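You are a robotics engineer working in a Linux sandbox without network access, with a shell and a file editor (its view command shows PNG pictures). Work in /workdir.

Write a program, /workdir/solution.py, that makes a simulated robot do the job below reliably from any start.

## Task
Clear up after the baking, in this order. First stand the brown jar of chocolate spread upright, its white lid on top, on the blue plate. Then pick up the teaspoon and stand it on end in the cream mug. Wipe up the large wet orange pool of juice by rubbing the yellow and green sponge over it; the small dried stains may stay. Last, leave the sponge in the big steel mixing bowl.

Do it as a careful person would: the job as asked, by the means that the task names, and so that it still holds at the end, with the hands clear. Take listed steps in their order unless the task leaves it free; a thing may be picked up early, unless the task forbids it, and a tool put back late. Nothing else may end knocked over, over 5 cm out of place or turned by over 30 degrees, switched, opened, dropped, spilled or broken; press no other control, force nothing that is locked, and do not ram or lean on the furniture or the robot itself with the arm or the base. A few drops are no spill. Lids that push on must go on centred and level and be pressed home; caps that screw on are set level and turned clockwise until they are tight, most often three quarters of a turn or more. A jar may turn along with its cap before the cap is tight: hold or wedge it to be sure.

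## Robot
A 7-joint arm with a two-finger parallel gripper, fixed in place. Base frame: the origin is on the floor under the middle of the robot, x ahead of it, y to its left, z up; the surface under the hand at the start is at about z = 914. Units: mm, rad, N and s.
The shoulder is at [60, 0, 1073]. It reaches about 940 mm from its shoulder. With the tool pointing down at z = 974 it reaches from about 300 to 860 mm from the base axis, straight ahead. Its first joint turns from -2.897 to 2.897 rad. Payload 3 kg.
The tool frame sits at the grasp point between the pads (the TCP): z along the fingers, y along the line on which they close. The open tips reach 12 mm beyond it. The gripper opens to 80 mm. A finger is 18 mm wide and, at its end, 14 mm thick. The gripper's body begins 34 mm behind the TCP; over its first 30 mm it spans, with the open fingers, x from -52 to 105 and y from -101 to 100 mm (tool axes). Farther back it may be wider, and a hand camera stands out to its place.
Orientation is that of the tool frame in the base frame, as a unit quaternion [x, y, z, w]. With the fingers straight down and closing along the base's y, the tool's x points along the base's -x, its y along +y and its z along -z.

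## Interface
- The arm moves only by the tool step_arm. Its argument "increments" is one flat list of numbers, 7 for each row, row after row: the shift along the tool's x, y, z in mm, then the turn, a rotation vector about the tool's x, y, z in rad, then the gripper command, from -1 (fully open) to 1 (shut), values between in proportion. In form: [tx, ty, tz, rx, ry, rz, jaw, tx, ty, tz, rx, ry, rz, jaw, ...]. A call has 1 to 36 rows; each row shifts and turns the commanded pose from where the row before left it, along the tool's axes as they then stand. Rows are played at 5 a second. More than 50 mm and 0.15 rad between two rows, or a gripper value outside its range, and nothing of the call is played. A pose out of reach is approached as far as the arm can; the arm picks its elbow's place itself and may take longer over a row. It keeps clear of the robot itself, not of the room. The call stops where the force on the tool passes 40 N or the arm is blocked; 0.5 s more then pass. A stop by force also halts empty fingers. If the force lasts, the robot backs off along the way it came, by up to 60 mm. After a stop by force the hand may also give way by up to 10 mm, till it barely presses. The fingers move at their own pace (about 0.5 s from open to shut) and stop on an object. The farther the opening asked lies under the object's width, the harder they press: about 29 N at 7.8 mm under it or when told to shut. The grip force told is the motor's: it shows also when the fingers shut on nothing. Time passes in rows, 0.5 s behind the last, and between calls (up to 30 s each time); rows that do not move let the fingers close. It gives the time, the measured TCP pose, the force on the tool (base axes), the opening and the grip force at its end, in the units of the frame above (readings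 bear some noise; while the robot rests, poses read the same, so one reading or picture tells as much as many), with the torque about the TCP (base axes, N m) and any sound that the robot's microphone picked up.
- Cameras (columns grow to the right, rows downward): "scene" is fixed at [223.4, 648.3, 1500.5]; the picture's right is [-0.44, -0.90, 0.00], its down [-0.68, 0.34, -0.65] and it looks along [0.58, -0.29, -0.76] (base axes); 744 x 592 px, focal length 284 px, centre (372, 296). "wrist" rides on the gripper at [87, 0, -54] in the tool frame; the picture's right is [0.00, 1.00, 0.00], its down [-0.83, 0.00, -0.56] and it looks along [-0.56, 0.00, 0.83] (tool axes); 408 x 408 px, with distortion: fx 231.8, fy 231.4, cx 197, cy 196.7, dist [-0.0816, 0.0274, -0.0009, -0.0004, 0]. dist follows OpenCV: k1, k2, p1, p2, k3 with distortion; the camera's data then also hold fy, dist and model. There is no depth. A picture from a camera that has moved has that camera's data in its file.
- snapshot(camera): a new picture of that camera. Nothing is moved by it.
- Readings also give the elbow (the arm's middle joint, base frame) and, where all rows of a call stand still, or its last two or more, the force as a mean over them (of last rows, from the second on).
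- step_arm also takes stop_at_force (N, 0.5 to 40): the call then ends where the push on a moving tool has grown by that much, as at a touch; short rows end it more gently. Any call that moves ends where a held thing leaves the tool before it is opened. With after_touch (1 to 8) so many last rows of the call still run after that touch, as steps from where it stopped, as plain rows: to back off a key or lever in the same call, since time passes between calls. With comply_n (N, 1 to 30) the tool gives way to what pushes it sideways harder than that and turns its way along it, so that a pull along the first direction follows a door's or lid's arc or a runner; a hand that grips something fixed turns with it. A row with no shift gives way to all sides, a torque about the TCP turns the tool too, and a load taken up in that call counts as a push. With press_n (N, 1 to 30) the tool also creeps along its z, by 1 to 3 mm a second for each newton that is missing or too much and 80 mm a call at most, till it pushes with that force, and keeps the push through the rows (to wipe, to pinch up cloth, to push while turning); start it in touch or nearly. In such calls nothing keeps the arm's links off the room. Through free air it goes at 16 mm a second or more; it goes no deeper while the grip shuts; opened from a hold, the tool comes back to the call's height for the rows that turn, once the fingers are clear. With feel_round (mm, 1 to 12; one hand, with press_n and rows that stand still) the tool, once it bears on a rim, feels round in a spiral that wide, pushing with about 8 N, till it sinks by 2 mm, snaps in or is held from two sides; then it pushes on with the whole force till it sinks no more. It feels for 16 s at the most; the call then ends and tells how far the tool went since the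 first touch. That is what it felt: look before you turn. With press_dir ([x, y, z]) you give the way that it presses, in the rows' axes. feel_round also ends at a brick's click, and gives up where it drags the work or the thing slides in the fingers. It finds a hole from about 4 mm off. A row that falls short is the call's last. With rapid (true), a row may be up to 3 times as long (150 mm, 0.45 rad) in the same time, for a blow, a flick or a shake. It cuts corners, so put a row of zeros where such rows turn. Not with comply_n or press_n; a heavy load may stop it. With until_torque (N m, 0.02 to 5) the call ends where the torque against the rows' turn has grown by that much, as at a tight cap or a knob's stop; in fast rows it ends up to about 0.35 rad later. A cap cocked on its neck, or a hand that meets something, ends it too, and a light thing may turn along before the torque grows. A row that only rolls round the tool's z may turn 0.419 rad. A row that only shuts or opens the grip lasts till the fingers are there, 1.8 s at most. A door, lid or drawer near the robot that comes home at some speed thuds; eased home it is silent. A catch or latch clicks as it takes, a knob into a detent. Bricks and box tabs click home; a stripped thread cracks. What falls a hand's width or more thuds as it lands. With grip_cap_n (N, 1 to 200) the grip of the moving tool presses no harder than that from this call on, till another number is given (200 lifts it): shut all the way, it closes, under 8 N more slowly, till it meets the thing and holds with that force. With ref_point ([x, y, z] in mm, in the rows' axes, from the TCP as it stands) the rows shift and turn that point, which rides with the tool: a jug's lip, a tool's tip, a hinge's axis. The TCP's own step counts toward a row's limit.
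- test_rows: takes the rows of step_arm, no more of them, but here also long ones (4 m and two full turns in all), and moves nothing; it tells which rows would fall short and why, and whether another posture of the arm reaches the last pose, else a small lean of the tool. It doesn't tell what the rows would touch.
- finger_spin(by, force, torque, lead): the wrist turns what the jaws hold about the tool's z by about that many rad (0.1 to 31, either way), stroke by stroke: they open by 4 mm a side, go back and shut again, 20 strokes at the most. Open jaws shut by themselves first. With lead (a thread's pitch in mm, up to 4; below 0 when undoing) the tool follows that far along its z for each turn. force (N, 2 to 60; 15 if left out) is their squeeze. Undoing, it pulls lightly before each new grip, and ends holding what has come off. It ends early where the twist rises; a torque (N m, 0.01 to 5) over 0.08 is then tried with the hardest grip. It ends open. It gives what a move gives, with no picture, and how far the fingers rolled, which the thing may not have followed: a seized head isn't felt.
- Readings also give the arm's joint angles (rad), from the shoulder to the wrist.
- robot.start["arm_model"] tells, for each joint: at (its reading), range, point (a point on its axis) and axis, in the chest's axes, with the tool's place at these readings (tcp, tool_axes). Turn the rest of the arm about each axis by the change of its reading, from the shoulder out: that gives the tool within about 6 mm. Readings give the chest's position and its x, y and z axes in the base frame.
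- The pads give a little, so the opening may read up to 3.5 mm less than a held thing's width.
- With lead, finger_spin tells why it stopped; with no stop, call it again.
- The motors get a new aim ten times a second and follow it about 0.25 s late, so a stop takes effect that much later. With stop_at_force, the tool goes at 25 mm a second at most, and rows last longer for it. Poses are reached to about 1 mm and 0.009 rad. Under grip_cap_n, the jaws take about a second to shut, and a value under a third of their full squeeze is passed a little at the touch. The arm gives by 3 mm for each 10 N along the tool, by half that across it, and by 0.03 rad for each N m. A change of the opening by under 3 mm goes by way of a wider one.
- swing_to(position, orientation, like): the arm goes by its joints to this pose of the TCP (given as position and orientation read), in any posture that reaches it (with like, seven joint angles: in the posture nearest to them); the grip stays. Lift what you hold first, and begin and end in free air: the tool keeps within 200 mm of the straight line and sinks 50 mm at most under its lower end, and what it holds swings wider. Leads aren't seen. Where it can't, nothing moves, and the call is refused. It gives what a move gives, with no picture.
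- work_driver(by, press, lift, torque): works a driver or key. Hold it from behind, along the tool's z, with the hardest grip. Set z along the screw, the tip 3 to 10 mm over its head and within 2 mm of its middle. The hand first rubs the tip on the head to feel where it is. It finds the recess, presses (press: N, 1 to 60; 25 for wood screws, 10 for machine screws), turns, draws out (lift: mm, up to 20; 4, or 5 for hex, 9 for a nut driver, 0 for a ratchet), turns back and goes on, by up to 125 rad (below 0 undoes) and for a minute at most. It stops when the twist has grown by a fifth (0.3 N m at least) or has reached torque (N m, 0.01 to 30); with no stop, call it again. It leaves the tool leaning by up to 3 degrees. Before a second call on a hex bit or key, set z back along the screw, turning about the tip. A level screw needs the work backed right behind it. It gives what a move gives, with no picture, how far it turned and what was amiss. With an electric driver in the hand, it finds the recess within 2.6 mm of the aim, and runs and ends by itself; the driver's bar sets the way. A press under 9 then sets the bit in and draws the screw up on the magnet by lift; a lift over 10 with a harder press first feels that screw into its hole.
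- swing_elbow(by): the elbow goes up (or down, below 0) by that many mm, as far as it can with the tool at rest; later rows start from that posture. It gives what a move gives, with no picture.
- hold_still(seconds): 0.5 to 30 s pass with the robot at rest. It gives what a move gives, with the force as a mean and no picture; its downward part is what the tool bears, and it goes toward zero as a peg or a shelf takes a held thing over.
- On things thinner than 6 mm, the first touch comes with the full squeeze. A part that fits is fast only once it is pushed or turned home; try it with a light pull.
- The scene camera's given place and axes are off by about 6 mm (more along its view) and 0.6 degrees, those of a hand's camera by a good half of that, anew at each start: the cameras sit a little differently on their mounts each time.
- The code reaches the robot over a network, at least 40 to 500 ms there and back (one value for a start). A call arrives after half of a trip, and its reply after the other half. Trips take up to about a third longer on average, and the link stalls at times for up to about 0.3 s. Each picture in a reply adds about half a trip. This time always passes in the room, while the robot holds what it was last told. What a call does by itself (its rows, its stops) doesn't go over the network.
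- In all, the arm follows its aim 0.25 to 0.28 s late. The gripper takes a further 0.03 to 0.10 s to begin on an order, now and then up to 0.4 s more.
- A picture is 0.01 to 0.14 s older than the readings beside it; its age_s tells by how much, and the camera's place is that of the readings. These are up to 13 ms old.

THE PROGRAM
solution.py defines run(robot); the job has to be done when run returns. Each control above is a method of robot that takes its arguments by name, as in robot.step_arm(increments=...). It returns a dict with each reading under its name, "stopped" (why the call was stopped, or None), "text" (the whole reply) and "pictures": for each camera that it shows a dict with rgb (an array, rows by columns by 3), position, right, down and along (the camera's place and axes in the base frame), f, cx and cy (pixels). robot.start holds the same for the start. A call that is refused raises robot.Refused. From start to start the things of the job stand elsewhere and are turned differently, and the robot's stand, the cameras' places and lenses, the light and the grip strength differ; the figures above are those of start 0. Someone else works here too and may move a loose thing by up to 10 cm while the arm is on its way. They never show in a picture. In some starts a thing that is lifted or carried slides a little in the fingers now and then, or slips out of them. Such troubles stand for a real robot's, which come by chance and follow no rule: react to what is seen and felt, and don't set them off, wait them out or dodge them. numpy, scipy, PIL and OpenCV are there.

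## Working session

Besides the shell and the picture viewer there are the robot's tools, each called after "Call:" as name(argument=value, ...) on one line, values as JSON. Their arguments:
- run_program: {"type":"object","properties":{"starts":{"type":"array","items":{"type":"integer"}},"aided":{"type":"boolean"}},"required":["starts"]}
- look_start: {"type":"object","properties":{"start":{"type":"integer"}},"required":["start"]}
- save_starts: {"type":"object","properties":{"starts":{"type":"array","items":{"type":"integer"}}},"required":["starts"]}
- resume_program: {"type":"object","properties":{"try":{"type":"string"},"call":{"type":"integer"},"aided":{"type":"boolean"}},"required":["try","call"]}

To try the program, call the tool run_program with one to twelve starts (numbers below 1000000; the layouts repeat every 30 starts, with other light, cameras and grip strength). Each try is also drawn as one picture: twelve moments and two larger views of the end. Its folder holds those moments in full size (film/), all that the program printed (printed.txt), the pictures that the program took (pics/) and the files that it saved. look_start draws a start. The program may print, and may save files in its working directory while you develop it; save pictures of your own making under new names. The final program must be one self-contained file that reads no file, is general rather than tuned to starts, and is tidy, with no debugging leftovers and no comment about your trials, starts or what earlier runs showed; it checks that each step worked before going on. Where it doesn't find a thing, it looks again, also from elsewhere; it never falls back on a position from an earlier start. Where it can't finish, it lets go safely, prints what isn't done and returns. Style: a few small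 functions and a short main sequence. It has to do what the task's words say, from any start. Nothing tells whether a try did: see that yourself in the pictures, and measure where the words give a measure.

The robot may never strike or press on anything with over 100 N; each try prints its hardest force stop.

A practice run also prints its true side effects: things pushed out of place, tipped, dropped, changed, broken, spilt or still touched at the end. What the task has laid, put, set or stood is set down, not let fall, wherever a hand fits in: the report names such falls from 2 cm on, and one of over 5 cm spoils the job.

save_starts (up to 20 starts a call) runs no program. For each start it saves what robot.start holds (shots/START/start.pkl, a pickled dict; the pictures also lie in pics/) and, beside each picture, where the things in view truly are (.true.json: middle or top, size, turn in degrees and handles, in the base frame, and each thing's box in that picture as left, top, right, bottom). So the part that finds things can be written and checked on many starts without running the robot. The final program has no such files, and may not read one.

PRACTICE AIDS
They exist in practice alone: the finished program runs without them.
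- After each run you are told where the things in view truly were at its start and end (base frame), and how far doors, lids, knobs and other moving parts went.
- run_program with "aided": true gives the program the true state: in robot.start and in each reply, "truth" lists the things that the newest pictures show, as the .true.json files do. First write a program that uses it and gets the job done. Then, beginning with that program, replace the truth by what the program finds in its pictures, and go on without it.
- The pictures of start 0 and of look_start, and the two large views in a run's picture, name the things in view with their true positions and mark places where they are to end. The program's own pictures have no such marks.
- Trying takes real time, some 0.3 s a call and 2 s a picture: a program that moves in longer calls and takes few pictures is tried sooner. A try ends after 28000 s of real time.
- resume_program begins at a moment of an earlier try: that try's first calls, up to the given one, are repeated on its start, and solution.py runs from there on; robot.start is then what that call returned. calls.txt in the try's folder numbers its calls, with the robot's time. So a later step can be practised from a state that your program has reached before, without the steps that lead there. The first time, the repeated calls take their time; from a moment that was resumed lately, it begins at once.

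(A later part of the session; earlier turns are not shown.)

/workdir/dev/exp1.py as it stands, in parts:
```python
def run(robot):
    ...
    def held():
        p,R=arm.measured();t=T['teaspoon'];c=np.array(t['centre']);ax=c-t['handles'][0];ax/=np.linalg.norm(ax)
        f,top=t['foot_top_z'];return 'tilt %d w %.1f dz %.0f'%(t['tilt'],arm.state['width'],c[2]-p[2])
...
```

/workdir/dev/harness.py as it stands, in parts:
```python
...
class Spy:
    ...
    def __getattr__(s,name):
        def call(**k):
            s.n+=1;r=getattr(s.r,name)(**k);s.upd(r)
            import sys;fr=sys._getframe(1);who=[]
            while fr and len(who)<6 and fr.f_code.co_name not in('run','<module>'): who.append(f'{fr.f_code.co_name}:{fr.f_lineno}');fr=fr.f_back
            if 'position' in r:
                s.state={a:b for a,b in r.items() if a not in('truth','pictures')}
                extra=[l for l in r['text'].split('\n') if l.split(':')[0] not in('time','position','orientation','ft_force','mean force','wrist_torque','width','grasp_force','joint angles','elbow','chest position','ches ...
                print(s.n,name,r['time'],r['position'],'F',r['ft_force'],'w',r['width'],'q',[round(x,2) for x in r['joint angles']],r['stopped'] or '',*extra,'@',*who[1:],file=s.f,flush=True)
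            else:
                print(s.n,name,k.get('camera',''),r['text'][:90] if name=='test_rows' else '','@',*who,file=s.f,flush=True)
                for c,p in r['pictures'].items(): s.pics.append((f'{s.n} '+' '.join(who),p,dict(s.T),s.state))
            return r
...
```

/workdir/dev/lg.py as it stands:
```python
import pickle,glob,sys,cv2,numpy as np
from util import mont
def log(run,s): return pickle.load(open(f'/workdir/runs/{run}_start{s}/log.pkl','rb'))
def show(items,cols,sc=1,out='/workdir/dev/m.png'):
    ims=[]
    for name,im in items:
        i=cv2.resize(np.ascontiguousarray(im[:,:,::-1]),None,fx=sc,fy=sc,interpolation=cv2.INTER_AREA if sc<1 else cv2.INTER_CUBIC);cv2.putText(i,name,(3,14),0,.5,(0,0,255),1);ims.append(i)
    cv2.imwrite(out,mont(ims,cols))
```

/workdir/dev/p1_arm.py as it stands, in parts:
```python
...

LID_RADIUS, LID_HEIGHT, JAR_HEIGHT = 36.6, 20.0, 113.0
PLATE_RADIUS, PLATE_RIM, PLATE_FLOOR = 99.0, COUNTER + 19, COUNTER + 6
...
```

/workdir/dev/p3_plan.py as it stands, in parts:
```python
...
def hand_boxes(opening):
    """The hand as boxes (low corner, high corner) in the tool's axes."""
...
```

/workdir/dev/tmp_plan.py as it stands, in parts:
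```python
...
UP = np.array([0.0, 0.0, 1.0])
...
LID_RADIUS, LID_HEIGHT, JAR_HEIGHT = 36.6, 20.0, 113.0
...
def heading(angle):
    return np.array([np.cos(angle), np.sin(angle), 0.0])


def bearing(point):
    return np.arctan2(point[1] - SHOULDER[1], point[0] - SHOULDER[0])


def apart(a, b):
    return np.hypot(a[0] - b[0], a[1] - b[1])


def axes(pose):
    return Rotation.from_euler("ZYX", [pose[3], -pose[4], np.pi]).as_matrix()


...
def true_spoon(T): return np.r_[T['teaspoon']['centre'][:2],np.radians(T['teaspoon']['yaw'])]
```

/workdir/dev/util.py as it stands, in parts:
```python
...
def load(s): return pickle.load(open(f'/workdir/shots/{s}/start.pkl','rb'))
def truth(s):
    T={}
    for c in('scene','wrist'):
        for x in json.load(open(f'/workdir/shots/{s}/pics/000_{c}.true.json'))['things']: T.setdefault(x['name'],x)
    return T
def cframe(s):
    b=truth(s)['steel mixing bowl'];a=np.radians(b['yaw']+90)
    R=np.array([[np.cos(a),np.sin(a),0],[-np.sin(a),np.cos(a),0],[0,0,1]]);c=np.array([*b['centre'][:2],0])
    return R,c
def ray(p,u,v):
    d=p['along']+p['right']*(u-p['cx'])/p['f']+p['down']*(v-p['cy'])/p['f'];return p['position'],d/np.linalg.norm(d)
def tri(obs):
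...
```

```bash
cd /workdir/dev && cat > p2a_view.py <<'E'


# ---------------------------------------------------------------- seeing

def ramp(values, low, high):
    return np.clip((values - low) / (high - low), 0, 1)


def blur(image, sigma):
    return cv2.GaussianBlur(image, (0, 0), sigma)


def ring(radius, z, count=48):
    return np.array([radius * heading(a) + z * UP for a in np.arange(count) * 2 * np.pi / count])


def placed(points, place):
    """The points of a model, turned and shifted to a place (x, y, yaw)."""
    return Rotation.from_rotvec(place[2] * UP).apply(points) + [place[0], place[1], 0.0]


class View:
    """A picture with its camera. light, red and yellow are log colours, taken relative to the counter's."""

    def __init__(self, picture, mount=np.zeros(6), in_front=()):
        self.picture = picture
        self.set_mount(mount)
        free = np.ones(picture["rgb"].shape[:2], np.uint8)
        for corners in in_front:
            cv2.fillConvexPoly(free, cv2.convexHull(self.project(corners).astype(np.int32)), 0)
        self.free = cv2.erode(free, np.ones((9, 9))).astype(np.float32)
        r, g, b = np.log(blur(picture["rgb"].astype(np.float32), 0.6) + 8).transpose(2, 0, 1)
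        colours = np.stack([(r + g + b) / 3, r - g, g - b])
        grey = colours[:, (self.free > 0) & (np.abs(colours[1:]).max(axis=0) < 0.22)]
        white = np.median(grey[:, grey[0] >= np.median(grey[0])], axis=1)
        self.light, self.red, self.yellow = colours - white[:, None, None]

    def set_mount(self, mount):
        """Correct the camera's given place by a shift and a turn, both in its own axes."""
        frame = np.column_stack([self.picture[axis] for axis in ("right", "down", "along")])
        self.position = self.picture["position"] + frame @ mount[:3]
        self.frame = frame @ Rotation.from_rotvec(mount[3:]).as_matrix()

    def project(self, points):
        lens, local = self.picture, (points - self.position) @ self.frame
        k1, k2, p1, p2, _ = lens.get("dist", np.zeros(5))
        x, y = (np.clip(local[..., axis] / np.maximum(local[..., 2], 1e-3), -3, 3) for axis in (0, 1))
        r2 = np.minimum(x * x + y * y, 2.0)
        swell = 1 + k1 * r2 + k2 * r2 * r2
        column = x * swell + 2 * p1 * x * y + p2 * (r2 + 2 * x * x)
        row = y * swell + 2 * p2 * x * y + p1 * (r2 + 2 * y * y)
        return np.stack([lens["cx"] + lens["f"] * column, lens["cy"] + lens.get("fy", lens["f"]) * row], axis=-1)

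    def at(self, image, points):
        """The image's values at the points (rows by columns by 3); zero outside the picture."""
        return read(image, self.project(points))


def read(image, pixels):
    return cv2.remap(image.astype(np.float32), pixels.astype(np.float32), None, cv2.INTER_LINEAR)


def corners_of(box):
    return np.array(list(product(*np.transpose(box))))
E
cat > vv.py <<'E'
# dev helpers: load the parts, build views from logs
import sys,time,pickle
for part in ('p1_arm','p2a_view','p2b_find','p3_plan','aid'):
    try: exec(compile(open(f'/workdir/dev/{part}.py').read(),part,'exec'))
    except FileNotFoundError: pass
from lg import log,show
from util import load,truth,mont
np.set_printoptions(suppress=True,linewidth=200,precision=2)
RUNS=[('004',5),('005',1)]+[('006',s) for s in (32,33,34,36,37,38,39,40,41,42)]
def mk(p,st=None,mount=np.zeros(6)):
    if p['rgb'].shape[0]!=408 and 'dist' not in p or st is None: return View(p)
    if np.linalg.norm(p['position']-st['position'])>110: return View(p)
    R=Rotation.from_quat(st['orientation']).as_matrix()
    return View(p,mount,[corners_of(b)@R.T+st['position'] for b in hand_boxes(st['width'])[:5]])
def gray(a,lo=0,hi=1): return np.repeat((np.clip((a-lo)/(hi-lo),0,1)*255).astype(np.uint8)[:,:,None],3,2)
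def poolc(T):
    b=T['steel mixing bowl'];return np.r_[(np.array(b['centre'])+290*heading(np.radians(b['yaw']+180)))[:2],914]
E
cat > t_col.py <<'E'
from vv import *
S={}
def add(k,v,pt):
    pt=np.array(pt,float)[None,None]
    if v.at(v.free,pt)[0,0]>.99: S.setdefault(k,[]).append([v.at(i,pt)[0,0] for i in(v.light,v.red,v.yellow)])
items=[]
for r,s in RUNS:
    for tag,p,T,st in log(r,s):
        v=mk(p,st)
        if s==36 and tag in('cal','spoonlow','spoonheld','spongeheld','mugin'): items.append((tag,(p['rgb']*(.5+.5*v.free[:,:,None])).astype(np.uint8)))
        if tag in('survey','scene'):
            add('pool',v,poolc(T));add('green',v,np.r_[T['sponge']['centre'][:2],946]);m=np.array(T['mug']['centre']);d=heading(np.arctan2(*(v.position-m)[1::-1]))
            add('mug',v,m+39*d);add('mugin',v,m-36*d+35*UP);b=np.array(T['steel mixing bowl']['centre'])
        if tag in('cal',):
            add('lid',v,np.r_[T['lid']['centre'][:2],1031])
        if tag in('jaronplate',):
            add('lid2',v,np.r_[T['lid']['centre'][:2],1031]);add('plate',v,np.r_[T['side plate']['centre'][:2],925]+80*heading(bearing(st['position'])+1.57))
for s in range(40):
    T=truth(s);v=View(load(s)['pictures']['scene']);add('slid',v,np.r_[T['lid']['centre'][:2],1031])
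    if apart(T['side plate']['centre'],T['lid']['centre'])>245 and T['side plate']['size'][0]==200: add('splate',v,np.r_[T['side plate']['centre'][:2],925])
    add('spool',v,poolc(T))
for k,x in S.items(): print(k,len(x),*np.percentile(x,[0,5,50,95,100],axis=0).T)
show(items,5,.8)
E
python3 t_col.py
```

```text
Traceback (most recent call last):
  File "/workdir/dev/t_col.py", line 19, in <module>
    T=truth(s);v=View(load(s)['pictures']['scene']);add('slid',v,np.r_[T['lid']['centre'][:2],1031])
                                                                       ~^^^^^^^
KeyError: 'lid'
```

View /workdir/dev/m.png

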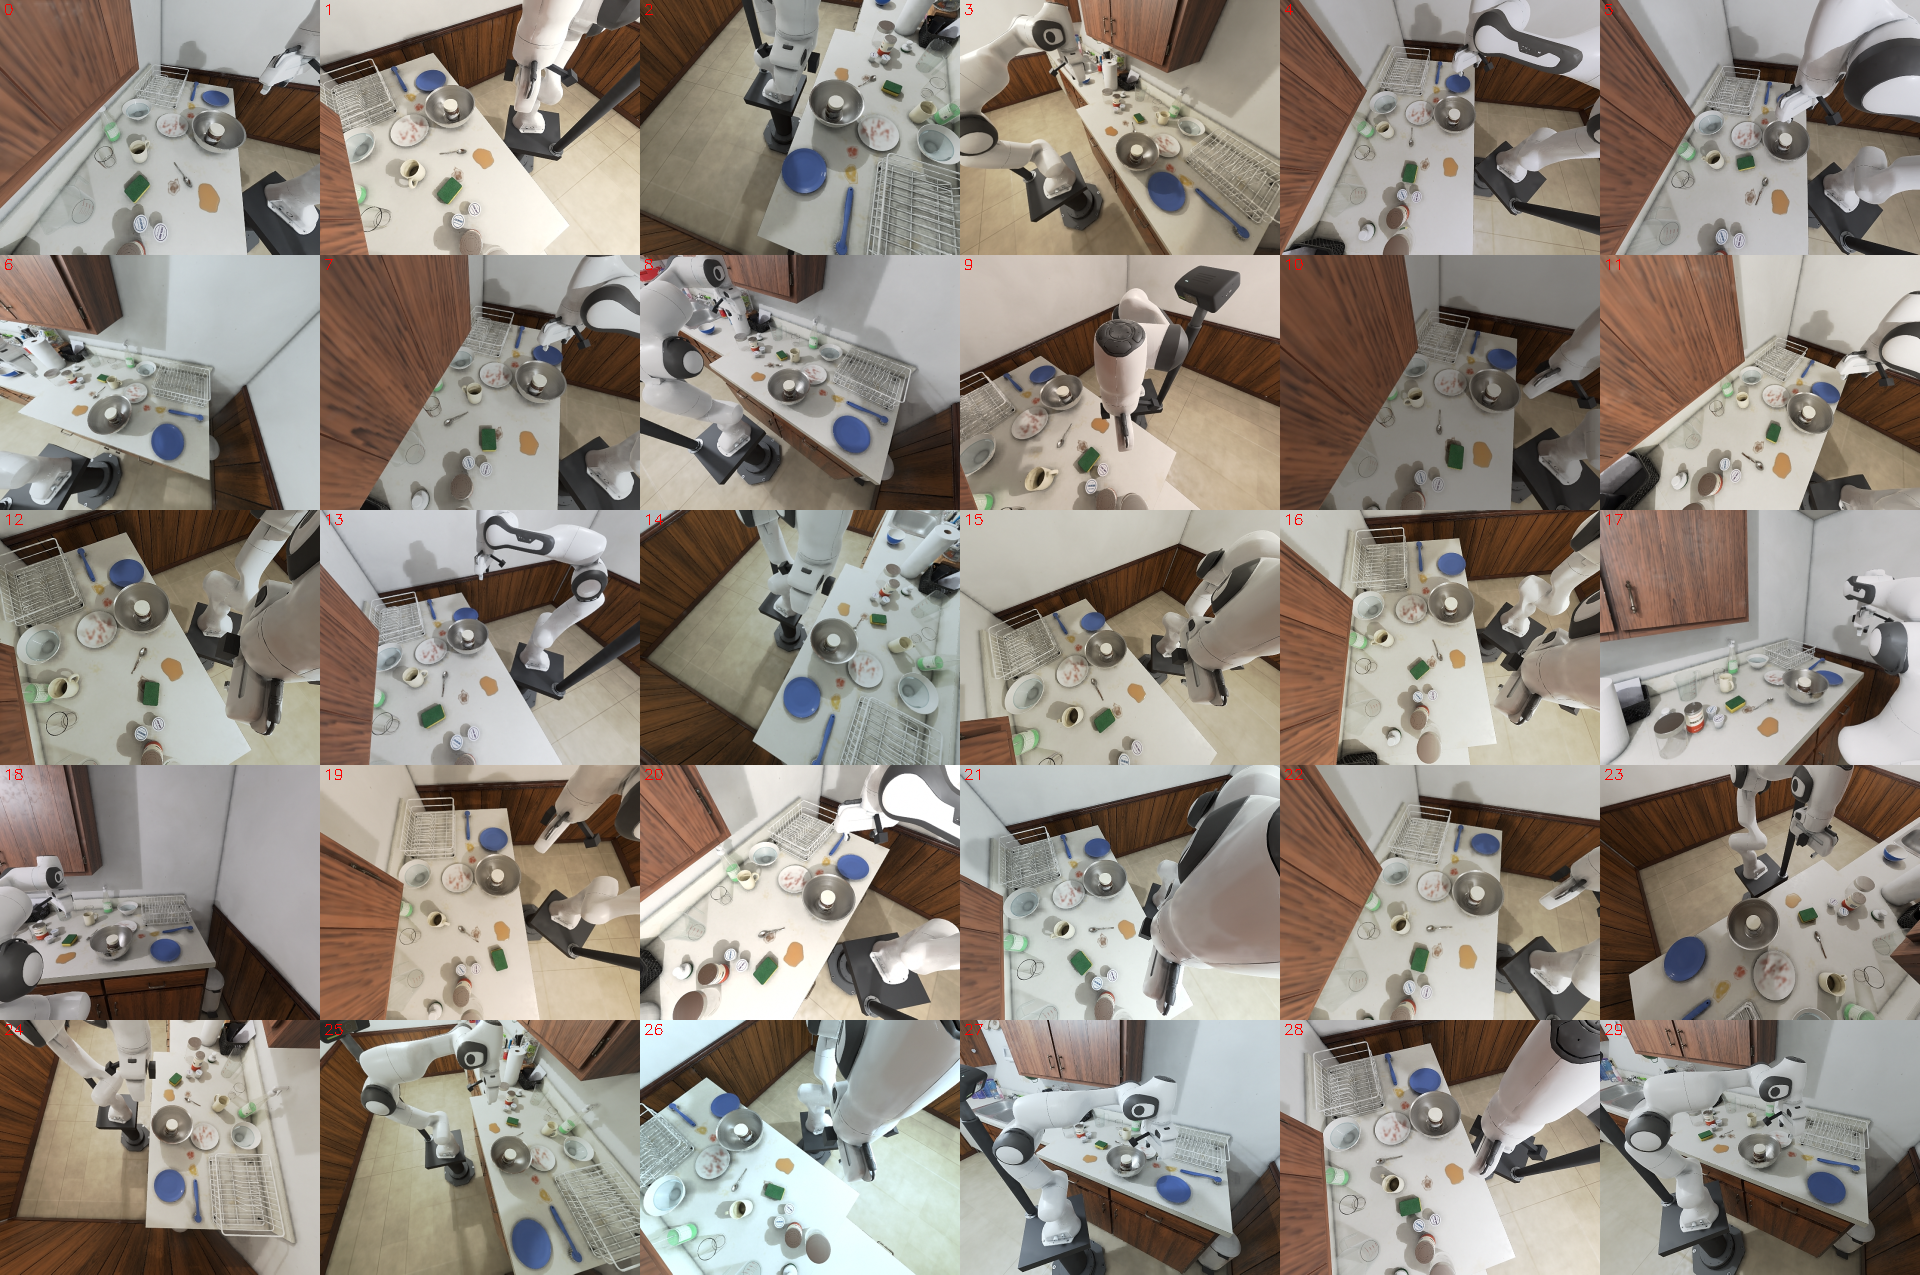

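```bash
cd /workdir/dev && sed -i "s/T=truth(s);v=View(load(s)\['pictures'\]\['scene'\]);add('slid',v,np.r_\[T\['lid'\]/T=truth(s);T['lid']=T['steel mixing bowl'];v=View(load(s)['pictures']['scene']);add('slid',v,np.r_[T['lid']/" t_col.py && python3 t_col.py
```

```text
lid 36 [0.08 0.08 0.14 0.58 0.62] [-0.04 -0.04 -0.01  0.01  0.01] [-0.04 -0.03 -0.    0.02  0.03]
lid2 12 [-0.01  0.01  0.05  0.15  0.16] [-0.   -0.    0.01  0.02  0.02] [0.   0.01 0.05 0.07 0.08]
plate 12 [-1.   -0.97 -0.72 -0.64 -0.62] [-0.24 -0.24 -0.22 -0.2  -0.19] [-0.51 -0.51 -0.48 -0.45 -0.44]
pool 60 [-0.52 -0.5  -0.43 -0.35 -0.32] [0.21 0.24 0.27 0.29 0.3 ] [0.36 0.37 0.4  0.44 0.46]
green 72 [-1.18 -1.14 -1.04 -0.93 -0.91] [-0.54 -0.53 -0.5  -0.48 -0.46] [0.32 0.33 0.35 0.38 0.4 ]
mug 64 [-0.62 -0.29 -0.    0.08  0.12] [0.   0.   0.01 0.04 0.06] [0.02 0.03 0.06 0.15 0.18]
mugin 56 [-0.72 -0.52 -0.12  0.01  0.04] [-0.01 -0.    0.02  0.08  0.09] [0.04 0.07 0.11 0.23 0.26]
slid 40 [-0.05  0.    0.07  0.14  0.18] [-0.02 -0.01  0.01  0.02  0.02] [-0.01  0.    0.03  0.05  0.09]
splate 40 [-0.94 -0.9  -0.75 -0.57  0.15] [-0.25 -0.23 -0.2  -0.17 -0.  ] [-0.47 -0.45 -0.43 -0.39 -0.02]
spool 40 [-0.47 -0.43 -0.37 -0.24 -0.2 ] [0.18 0.21 0.27 0.3  0.3 ] [0.26 0.35 0.4  0.43 0.44]
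```

```bash
cd /workdir/dev && cat > t1.py <<'E'
from vv import *
items=[]
for r,s in RUNS[2:8]:
    L=[l for l in log(r,s) if l[0]=='survey'][1:2]+[l for l in log(r,s) if l[0] in('mugready','scene')][-1:]
    for tag,p,T,st in L:
        v=mk(p,st);f=blur(v.yellow-v.red+0.05*np.clip(v.light,-.6,0),1.0)
        items+=[(f'{s}{tag}',(p['rgb']*(.5+.5*v.free[:,:,None])).astype(np.uint8)[:408,-570:][:,:408]),('',gray(f,-.02,.1)[:408,-570:][:,:408])]
show(items,8,.6)
E
python3 t1.py
```

```text
(no output)
```

View /workdir/dev/m.png

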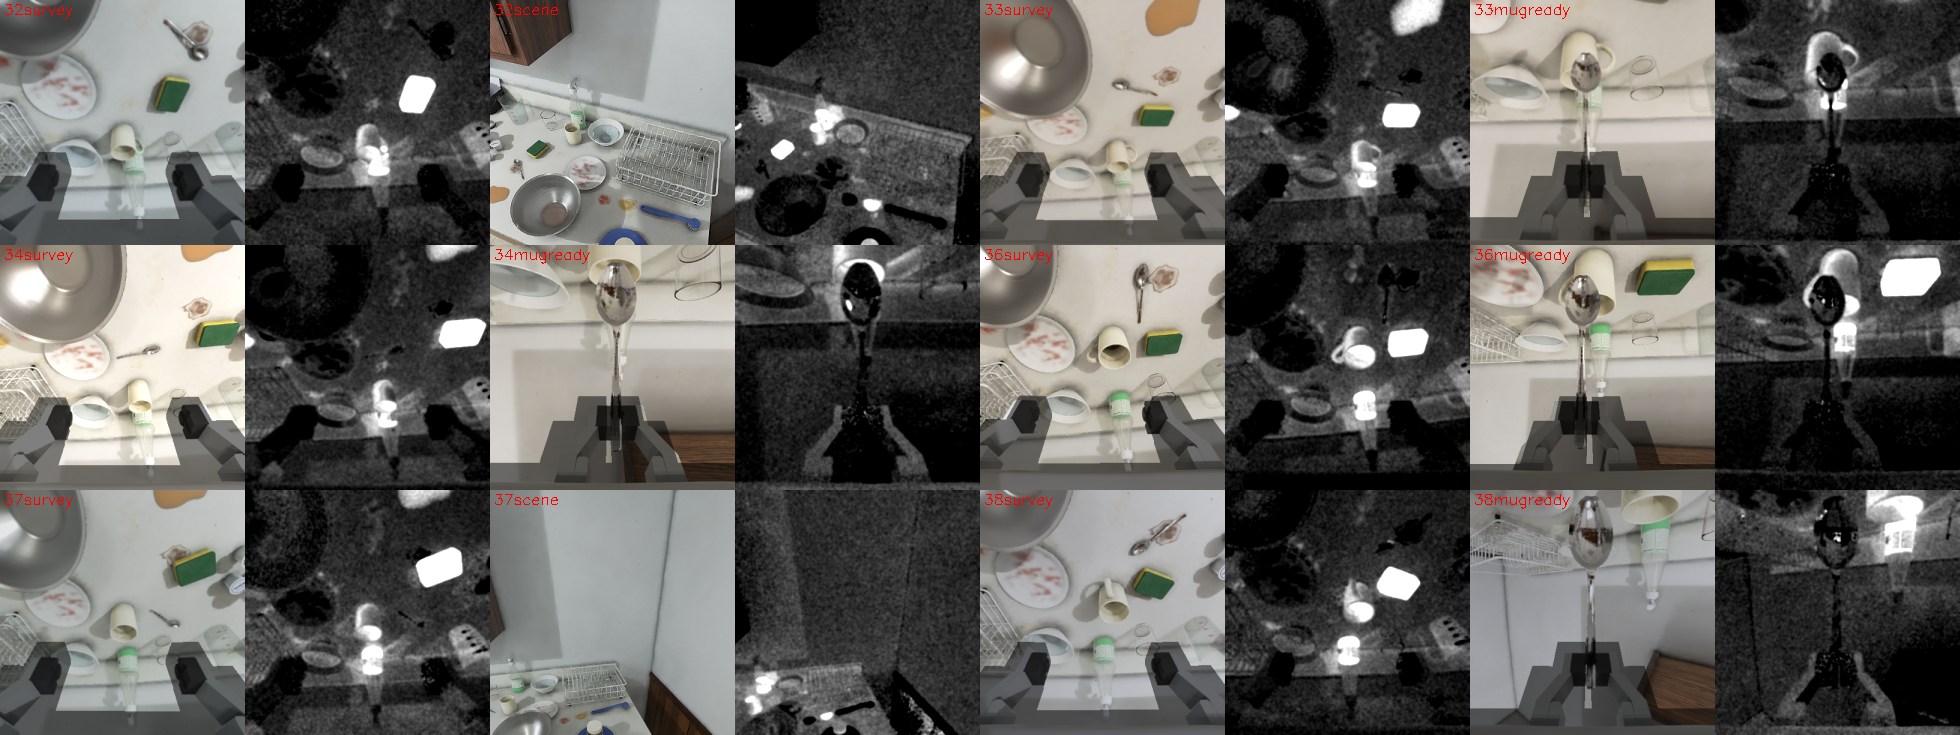

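```bash
cd /workdir/dev && cat > p2b_find.py <<'E'


def lid_outline(view, lid):
    """The lid's outline in the picture, as pixels and outward normals."""
    circle = ring(LID_RADIUS, 0.0)
    facing = circle @ (view.position - lid) > LID_RADIUS ** 2
    points = lid + circle - LID_HEIGHT * facing[:, None] * UP
    pixels = view.project(points)
    ahead = view.project(points + np.cross(UP, circle) / 50) - pixels
    normals = ahead[:, ::-1] * [1, -1] / np.linalg.norm(ahead, axis=1, keepdims=True)
    return pixels, normals * np.sign(np.sum(normals * (pixels - pixels.mean(axis=0)))), points - lid


def lid_edges(view, lid, reach):
    """Points of the lid's outline, with their normals and the edge pixels found within reach of them."""
    pixels, normals, points = lid_outline(view, lid)
    steps = np.arange(-reach, reach + 0.1, 0.25)
    lines = pixels[:, None] + steps[:, None] * normals[:, None]
    whiteness = np.exp(view.light) + 2 * np.clip(view.yellow, -0.2, 0.08)
    drop = -ndimage.gaussian_filter1d(read(whiteness, lines), 4, order=1, mode="nearest")
    found = (drop.max(axis=1) > 0.006) & (read(view.free, lines).min(axis=1) > 0.99)
    return points[found], normals[found], lines[np.arange(len(lines)), drop.argmax(axis=1)][found]


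def fit_lid(views, lid, mount, mount_doubt):
    """Fit the top of the lid and the camera's mount to the views; also gives the share of edges that agree."""
    def misses(values):
        for view in views:
            view.set_mount(values[3:])
        return np.concatenate([np.sum((view.project(values[:3] + points) - pixels) * normals, axis=1)
                               for view, (points, normals, pixels) in zip(views, edges)])
    values = guess = np.r_[lid, mount]
    doubt = np.r_[50, 50, 1, mount_doubt * np.array([2, 2, 2, 0.004, 0.004, 0.004])]
    for reach in (14, 7, 3):
        edges = [lid_edges(view, values[:3], reach) for view in views]
        values = least_squares(lambda v: np.r_[misses(v), (v - guess) / doubt], values, x_scale=doubt,
                               loss="soft_l1", f_scale=reach / 6).x
    return values[:3], values[3:], np.sum(np.abs(misses(values)) < 1.5) / (48 * len(views))
E
cat > t2.py <<'E'
from vv import *
import vv
M={}
for R,H in ((36.6,20),(36.2,20),(36.2,19),(35.8,19)):
  vv.LID_RADIUS,vv.LID_HEIGHT=R,H;print(R,H)
  for r,s in RUNS:
    L=log(r,s);T=L[0][2];c=np.r_[T['lid']['centre'][:2],1031.]
    V=[mk(p,st) for tag,p,_,st in L if tag=='cal'];t=time.time()
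    lid,m,q=fit_lid(V,c+[2,-2,0],np.zeros(6),1)
    low=[mk(p,st,m) for tag,p,_,st in L if tag=='jarlow']
    l2,_,q2=fit_lid(low,lid,m,.01)
    l0,_,_=fit_lid([mk(p,st) for tag,p,_,st in L if tag=='jarlow'],lid,np.zeros(6),.01)
    print(s,lid-c,m[:3],np.degrees(m[3:]),'%.2f'%q,l2-lid,'%.2f'%q2,'uncal',l0-lid,'%.2fs'%(time.time()-t))
    if R==36.2 and H==20:M[s]=m
pickle.dump(M,open('mounts.pkl','wb'))
E
python3 t2.py
```

```text
36.6 20
5 [ 0.77 -1.01 -0.16] [ 0.21 -0.43 -4.29] [-0.28 -0.03 -0.02] 1.00 [-0.19 -0.06  1.42] 0.94 uncal [ 1.94  0.85 -2.37] 0.09s
1 [ 0.49 -0.04 -0.33] [ 2.86  0.61 -4.89] [-0.11  0.12  0.04] 1.00 [-0.15  0.49  1.32] 0.96 uncal [ 2.92 -1.61 -3.18] 0.09s
32 [-1.68  0.04  0.32] [ 1.96 -0.49  7.03] [-0.21  0.21  0.05] 1.00 [0.64 0.09 1.13] 0.96 uncal [-3.82 -0.48  6.85] 0.09s
33 [-0.95  0.21 -0.05] [ 2.37 -3.72 -2.36] [-0.11  0.06  0.01] 1.00 [0.12 0.44 1.13] 0.96 uncal [ 2.85 -3.66  1.03] 0.09s
34 [-0.54 -0.47 -0.  ] [-4.86 -0.44 -0.3 ] [-0.37 -0.14 -0.04] 1.00 [-0.61  0.13  1.77] 0.96 uncal [-2.58  4.91  1.08] 0.09s
36 [-0.11 -0.78 -0.41] [ 6.6   1.85 -3.51] [-0.23 -0.05 -0.06] 0.99 [0.19 0.28 1.81] 0.96 uncal [-3.71 -4.97 -2.5 ] 0.10s
37 [0.11 0.59 0.46] [ 0.08 -2.51  7.2 ] [-0.35  0.06  0.03] 1.00 [0.24 0.57 1.11] 0.96 uncal [-2.04 -0.39  7.85] 0.09s
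38 [-0.94  0.11 -0.07] [-0.99 -3.31 -4.17] [-0.32 -0.22 -0.05] 1.00 [0.29 0.34 1.45] 0.96 uncal [ 5.06 -0.22 -0.74] 0.09s
39 [-0.34 -1.36  0.45] [ 0.46 -1.58  5.23] [ 0.01 -0.22 -0.09] 1.00 [-0.15  0.22  1.27] 0.96 uncal [-1.73 -0.28  6.54] 0.09s
40 [ 0.07 -0.59 -0.08] [ 0.15 -5.53 -9.41] [-0.52 -0.03 -0.02] 1.00 [-0.05 -0.07  1.2 ] 0.98 uncal [ 7.89  4.17 -4.43] 0.09s
41 [ 0.05 -0.87 -0.06] [ 0.19 -3.08 -3.73] [-0.43 -0.18 -0.09] 1.00 [-0.28  0.32  1.53] 0.96 uncal [ 3.25  2.03 -0.56] 0.08s
42 [ 0.76 -0.84 -0.11] [ 0.7  -1.6  -5.52] [-0.47  0.31  0.07] 1.00 [-0.01  0.36  1.27] 0.96 uncal [ 3.9   0.73 -3.3 ] 0.09s
36.2 20
5 [ 0.77 -0.95 -0.18] [ 0.25 -0.19 -2.38] [-0.15 -0.04 -0.02] 1.00 [-0.01  0.03  0.66] 0.94 uncal [ 1.15  0.42 -1.43] 0.08s
1 [ 0.49  0.02 -0.34] [ 2.66  0.79 -3.  ] [0.   0.18 0.05] 1.00 [0.05 0.45 0.6 ] 0.96 uncal [ 2.13 -2.01 -2.22] 0.08s
32 [-1.64  0.08  0.26] [ 1.91 -0.18  8.84] [-0.05  0.23  0.05] 1.00 [ 0.82 -0.07  0.41] 0.96 uncal [-4.59 -0.17  7.74] 0.08s
33 [-0.9   0.24  0.03] [ 2.41 -3.46 -0.58] [-0.    0.05  0.01] 1.00 [0.25 0.37 0.34] 0.96 uncal [ 1.99 -3.31  1.83] 0.08s
34 [-0.54 -0.45  0.19] [-4.83 -0.06  1.34] [-0.23 -0.13 -0.04] 1.00 [-0.43  0.17  1.11] 0.96 uncal [-3.35  4.52  1.8 ] 0.08s
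36 [-0.06 -0.78 -0.37] [ 6.51  2.05 -1.62] [-0.11 -0.05 -0.06] 0.99 [0.28 0.14 1.01] 0.96 uncal [-4.39 -4.4  -1.59] 0.09s
37 [0.08 0.61 0.45] [ 0.01 -2.05  9.03] [-0.16  0.08  0.04] 1.00 [0.56 0.57 0.33] 0.96 uncal [-2.76 -0.64  8.66] 0.09s
38 [-0.94  0.12 -0.06] [-0.96 -2.78 -2.23] [-0.13 -0.22 -0.05] 1.00 [0.64 0.18 0.64] 0.96 uncal [4.29 0.1  0.12] 0.08s
39 [-0.33 -1.31  0.44] [ 0.45 -1.48  7.02] [ 0.1  -0.21 -0.09] 1.00 [-0.02  0.21  0.53] 0.96 uncal [-2.53 -0.56  7.35] 0.08s
40 [ 0.05 -0.54 -0.08] [ 0.11 -5.03 -7.47] [-0.34 -0.01 -0.01] 1.00 [0.24 0.02 0.46] 0.98 uncal [ 7.13  3.7  -3.52] 0.08s
41 [ 0.07 -0.83 -0.05] [ 0.27 -2.63 -1.82] [-0.25 -0.2  -0.1 ] 1.00 [-0.07  0.46  0.77] 0.96 uncal [2.5  1.68 0.27] 0.08s
42 [ 0.75 -0.8  -0.12] [ 0.75 -1.18 -3.63] [-0.3   0.29  0.07] 1.00 [0.26 0.53 0.49] 0.96 uncal [ 3.14  0.31 -2.35] 0.08s
36.2 19
5 [ 0.74 -0.93 -0.21] [ 0.18  0.06 -1.96] [-0.1  -0.02 -0.01] 1.00 [-0.1  -0.09  0.65] 0.96 uncal [ 0.72  0.19 -1.12] 0.07s
1 [ 0.5   0.02 -0.36] [ 2.76  1.05 -2.59] [0.05 0.15 0.04] 1.00 [-0.09  0.46  0.55] 0.98 uncal [ 1.68 -2.2  -1.98] 0.09s
32 [-1.61  0.09  0.23] [1.94 0.01 9.23] [-0.01  0.22  0.05] 1.00 [0.7  0.   0.37] 0.96 uncal [-5.05  0.08  8.02] 0.09s
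33 [-0.89  0.27  0.09] [ 2.32 -3.23 -0.21] [0.03 0.07 0.02] 1.00 [0.03 0.39 0.37] 0.96 uncal [ 1.53 -3.1   2.03] 0.08s
34 [-0.54 -0.45  0.15] [-4.8   0.29  1.8 ] [-0.15 -0.13 -0.04] 1.00 [-0.46  0.15  1.01] 0.96 uncal [-3.78  4.32  2.1 ] 0.09s
36 [-0.07 -0.77 -0.35] [ 6.49  2.36 -1.21] [-0.05 -0.05 -0.06] 0.99 [0.23 0.17 0.94] 0.96 uncal [-4.74 -4.1  -1.34] 0.10s
37 [0.1  0.62 0.44] [ 0.06 -1.78  9.36] [-0.1   0.06  0.03] 1.00 [0.34 0.58 0.36] 0.96 uncal [-3.25 -0.76  8.89] 0.09s
38 [-0.93  0.15 -0.05] [-1.08 -2.42 -1.75] [-0.05 -0.19 -0.04] 1.00 [0.53 0.16 0.56] 0.96 uncal [3.79 0.31 0.39] 0.08s
39 [-0.35 -1.28  0.42] [ 0.41 -1.16  7.44] [ 0.17 -0.2  -0.09] 1.00 [-0.13  0.16  0.48] 0.96 uncal [-2.94 -0.73  7.58] 0.09s
40 [ 0.06 -0.54 -0.08] [ 0.15 -4.47 -6.99] [-0.22 -0.02 -0.01] 1.00 [0.19 0.03 0.41] 0.98 uncal [ 6.61  3.41 -3.22] 0.09s
41 [ 0.06 -0.84 -0.04] [ 0.27 -2.25 -1.39] [-0.16 -0.2  -0.1 ] 1.00 [-0.12  0.41  0.71] 0.96 uncal [2.02 1.5  0.52] 0.08s
42 [ 0.73 -0.8  -0.14] [ 0.64 -0.84 -3.16] [-0.22  0.32  0.07] 1.00 [0.13 0.4  0.5 ] 0.96 uncal [ 2.67  0.07 -2.04] 0.07s
35.8 19
5 [ 0.77 -0.86 -0.08] [ 0.21  0.24 -0.2 ] [-0.01 -0.02 -0.02] 1.00 [-0.07 -0.06 -0.02] 0.96 uncal [-0.08 -0.24 -0.33] 0.07s
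1 [ 0.49  0.07 -0.25] [ 2.57  1.36 -0.7 ] [0.19 0.21 0.05] 1.00 [ 0.15  0.47 -0.25] 0.98 uncal [ 0.86 -2.55 -1.15] 0.08s
32 [-1.56  0.14  0.21] [ 1.87  0.09 11.04] [0.08 0.25 0.06] 1.00 [ 0.72 -0.09 -0.35] 0.96 uncal [-5.82  0.38  8.88] 0.10s
33 [-0.85  0.3   0.37] [ 2.27 -2.78  1.38] [0.17 0.09 0.03] 1.00 [ 0.12  0.27 -0.33] 0.96 uncal [ 0.68 -2.72  2.66] 0.09s
34 [-0.55 -0.4   0.15] [-4.68  0.46  3.68] [-0.04 -0.15 -0.04] 1.00 [-0.31  0.19  0.29] 0.96 uncal [-4.5   3.87  2.97] 0.09s
36 [ 0.   -0.77 -0.05] [6.43 2.56 0.4 ] [ 0.03 -0.05 -0.06] 0.99 [0.23 0.11 0.27] 0.96 uncal [-5.42 -3.57 -0.74] 0.10s
37 [0.11 0.66 0.43] [ 0.04 -1.62 11.1 ] [0.   0.07 0.04] 1.00 [ 0.49  0.57 -0.34] 0.96 uncal [-4.03 -1.05  9.73] 0.09s
38 [-0.87  0.2   0.1 ] [-1.1  -2.22 -0.14] [ 0.03 -0.18 -0.05] 1.00 [0.49 0.1  0.  ] 0.96 uncal [2.92 0.6  1.17] 0.08s
39 [-0.36 -1.24  0.39] [ 0.34 -0.9   9.33] [ 0.33 -0.18 -0.09] 1.00 [ 0.13  0.17 -0.31] 0.96 uncal [-3.75 -1.    8.47] 0.08s
40 [ 0.05 -0.51 -0.08] [ 0.13 -4.18 -5.06] [-0.09 -0.01 -0.01] 1.00 [ 0.35  0.07 -0.29] 0.98 uncal [ 5.79  2.92 -2.25] 0.08s
41 [ 0.05 -0.78  0.17] [ 0.23 -1.85  0.21] [-0.03 -0.19 -0.1 ] 1.00 [0.02 0.41 0.1 ] 0.96 uncal [1.22 1.12 1.22] 0.08s
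42 [ 0.72 -0.78 -0.13] [ 0.53 -0.45 -1.31] [-0.06  0.35  0.08] 1.00 [ 0.4   0.45 -0.21] 0.96 uncal [ 1.88 -0.33 -1.12] 0.07s
```

```bash
cd /workdir/dev && sed -i 's/LID_RADIUS, LID_HEIGHT, JAR_HEIGHT = 36.6, 20.0, 113.0/LID_RADIUS, LID_HEIGHT, JAR_HEIGHT = 35.8, 19.0, 113.0/' p1_arm.py && sed -i 's/np.array(\[2, 2, 2, 0.004, 0.004, 0.004\])/np.array([3, 3, 5, 0.004, 0.004, 0.004])/' p2b_find.py && sed -i 's/for R,H in .*/for R,H in ((35.8,19),):/; s/if R==36.2 and H==20:M/M/' t2.py && python3 t2.py >/dev/null && cat >> vv.py <<'E'
try: MOUNT=pickle.load(open('/workdir/dev/mounts.pkl','rb'))
except: pass
def views(r,s,*tags): return [(mk(p,st,MOUNT[s]),T,st,tag) for tag,p,T,st in log(r,s) if tag in tags]
E
cat > t3.py <<'E'
from vv import *
items=[]
g=np.stack([*np.meshgrid(np.arange(-80,80,.25),np.arange(-22,22,.25))],-1)
for r,s in RUNS:
    for v,T,st,tag in views(r,s,'spoonlow')[-1:]:
        sp=true_spoon(T);P=placed(np.c_[g.reshape(-1,2),np.full(g.size//2,921.)],sp).reshape(*g.shape[:2],3)
        im=np.clip(read(v.picture['rgb'],v.project(P)),0,255).astype(np.uint8)
        for x in range(0,640,40): im[:8,x]=(255,0,0)
        for y in range(8,176,40): im[y,:8]=(255,0,0)
        loc=Rotation.from_rotvec(-sp[2]*UP).apply(v.position-np.r_[sp[:2],921])
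        items.append((f'{s} cam {loc.round()}',im))
show(items,3,1)
E
python3 t3.py
```

```text
(no output)
```

View /workdir/dev/m.png

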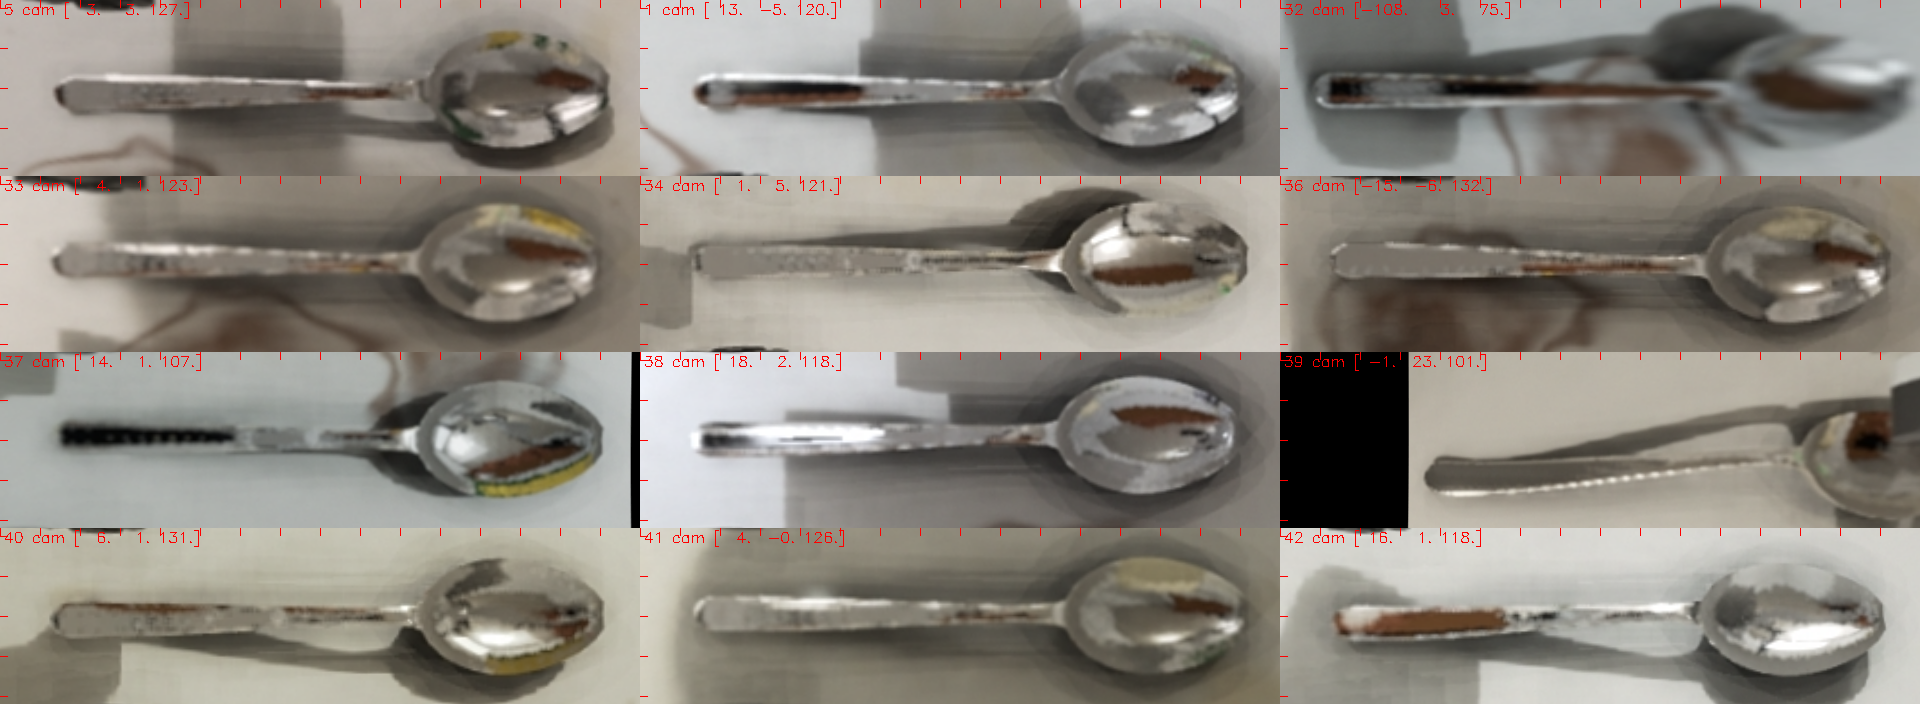

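```bash
cd /workdir/dev && cat > t4.py <<'E'
from vv import *
items=[]
def patch(c,half,z,step):
    t=np.arange(-half,half+.1,step);x,y=np.meshgrid(c[0]+t,c[1]+t);return np.stack([x,y,np.full_like(x,z)],-1)
for r,s in RUNS[2:8]:
    V=views(r,s,'survey');T=V[-1][1];V=[v[0] for v in V]
    c=np.mean([T[k]['centre'] for k in('teaspoon','mug','sponge')],axis=0)
    G=patch(c,400,921,2.)
    w=np.array([v.at(v.free,G) for v in V]);W=np.maximum(w.sum(0),1.5)
    A=np.array([v.at(v.light,G) for v in V])
    E=np.array([(cv2.Sobel(a,-1,1,0)+1j*cv2.Sobel(a,-1,0,1))**2/64 for a in A]);E=E/(np.abs(E)+.04**2)
    w2=np.array([cv2.erode(x,np.ones((5,5))) for x in w]);E=(E*w2).sum(0)/W
    hsv=np.stack([np.angle(E)/2/np.pi*180%180,np.full(E.shape,255),np.abs(E)*255],-1).astype(np.uint8)
    items+=[(str(s),gray((A*w).sum(0)/W,-1,.2)),('',cv2.cvtColor(hsv,cv2.COLOR_HSV2RGB))]
show(items,4,1.15)
E
python3 t4.py
```

```text
(no output)
```

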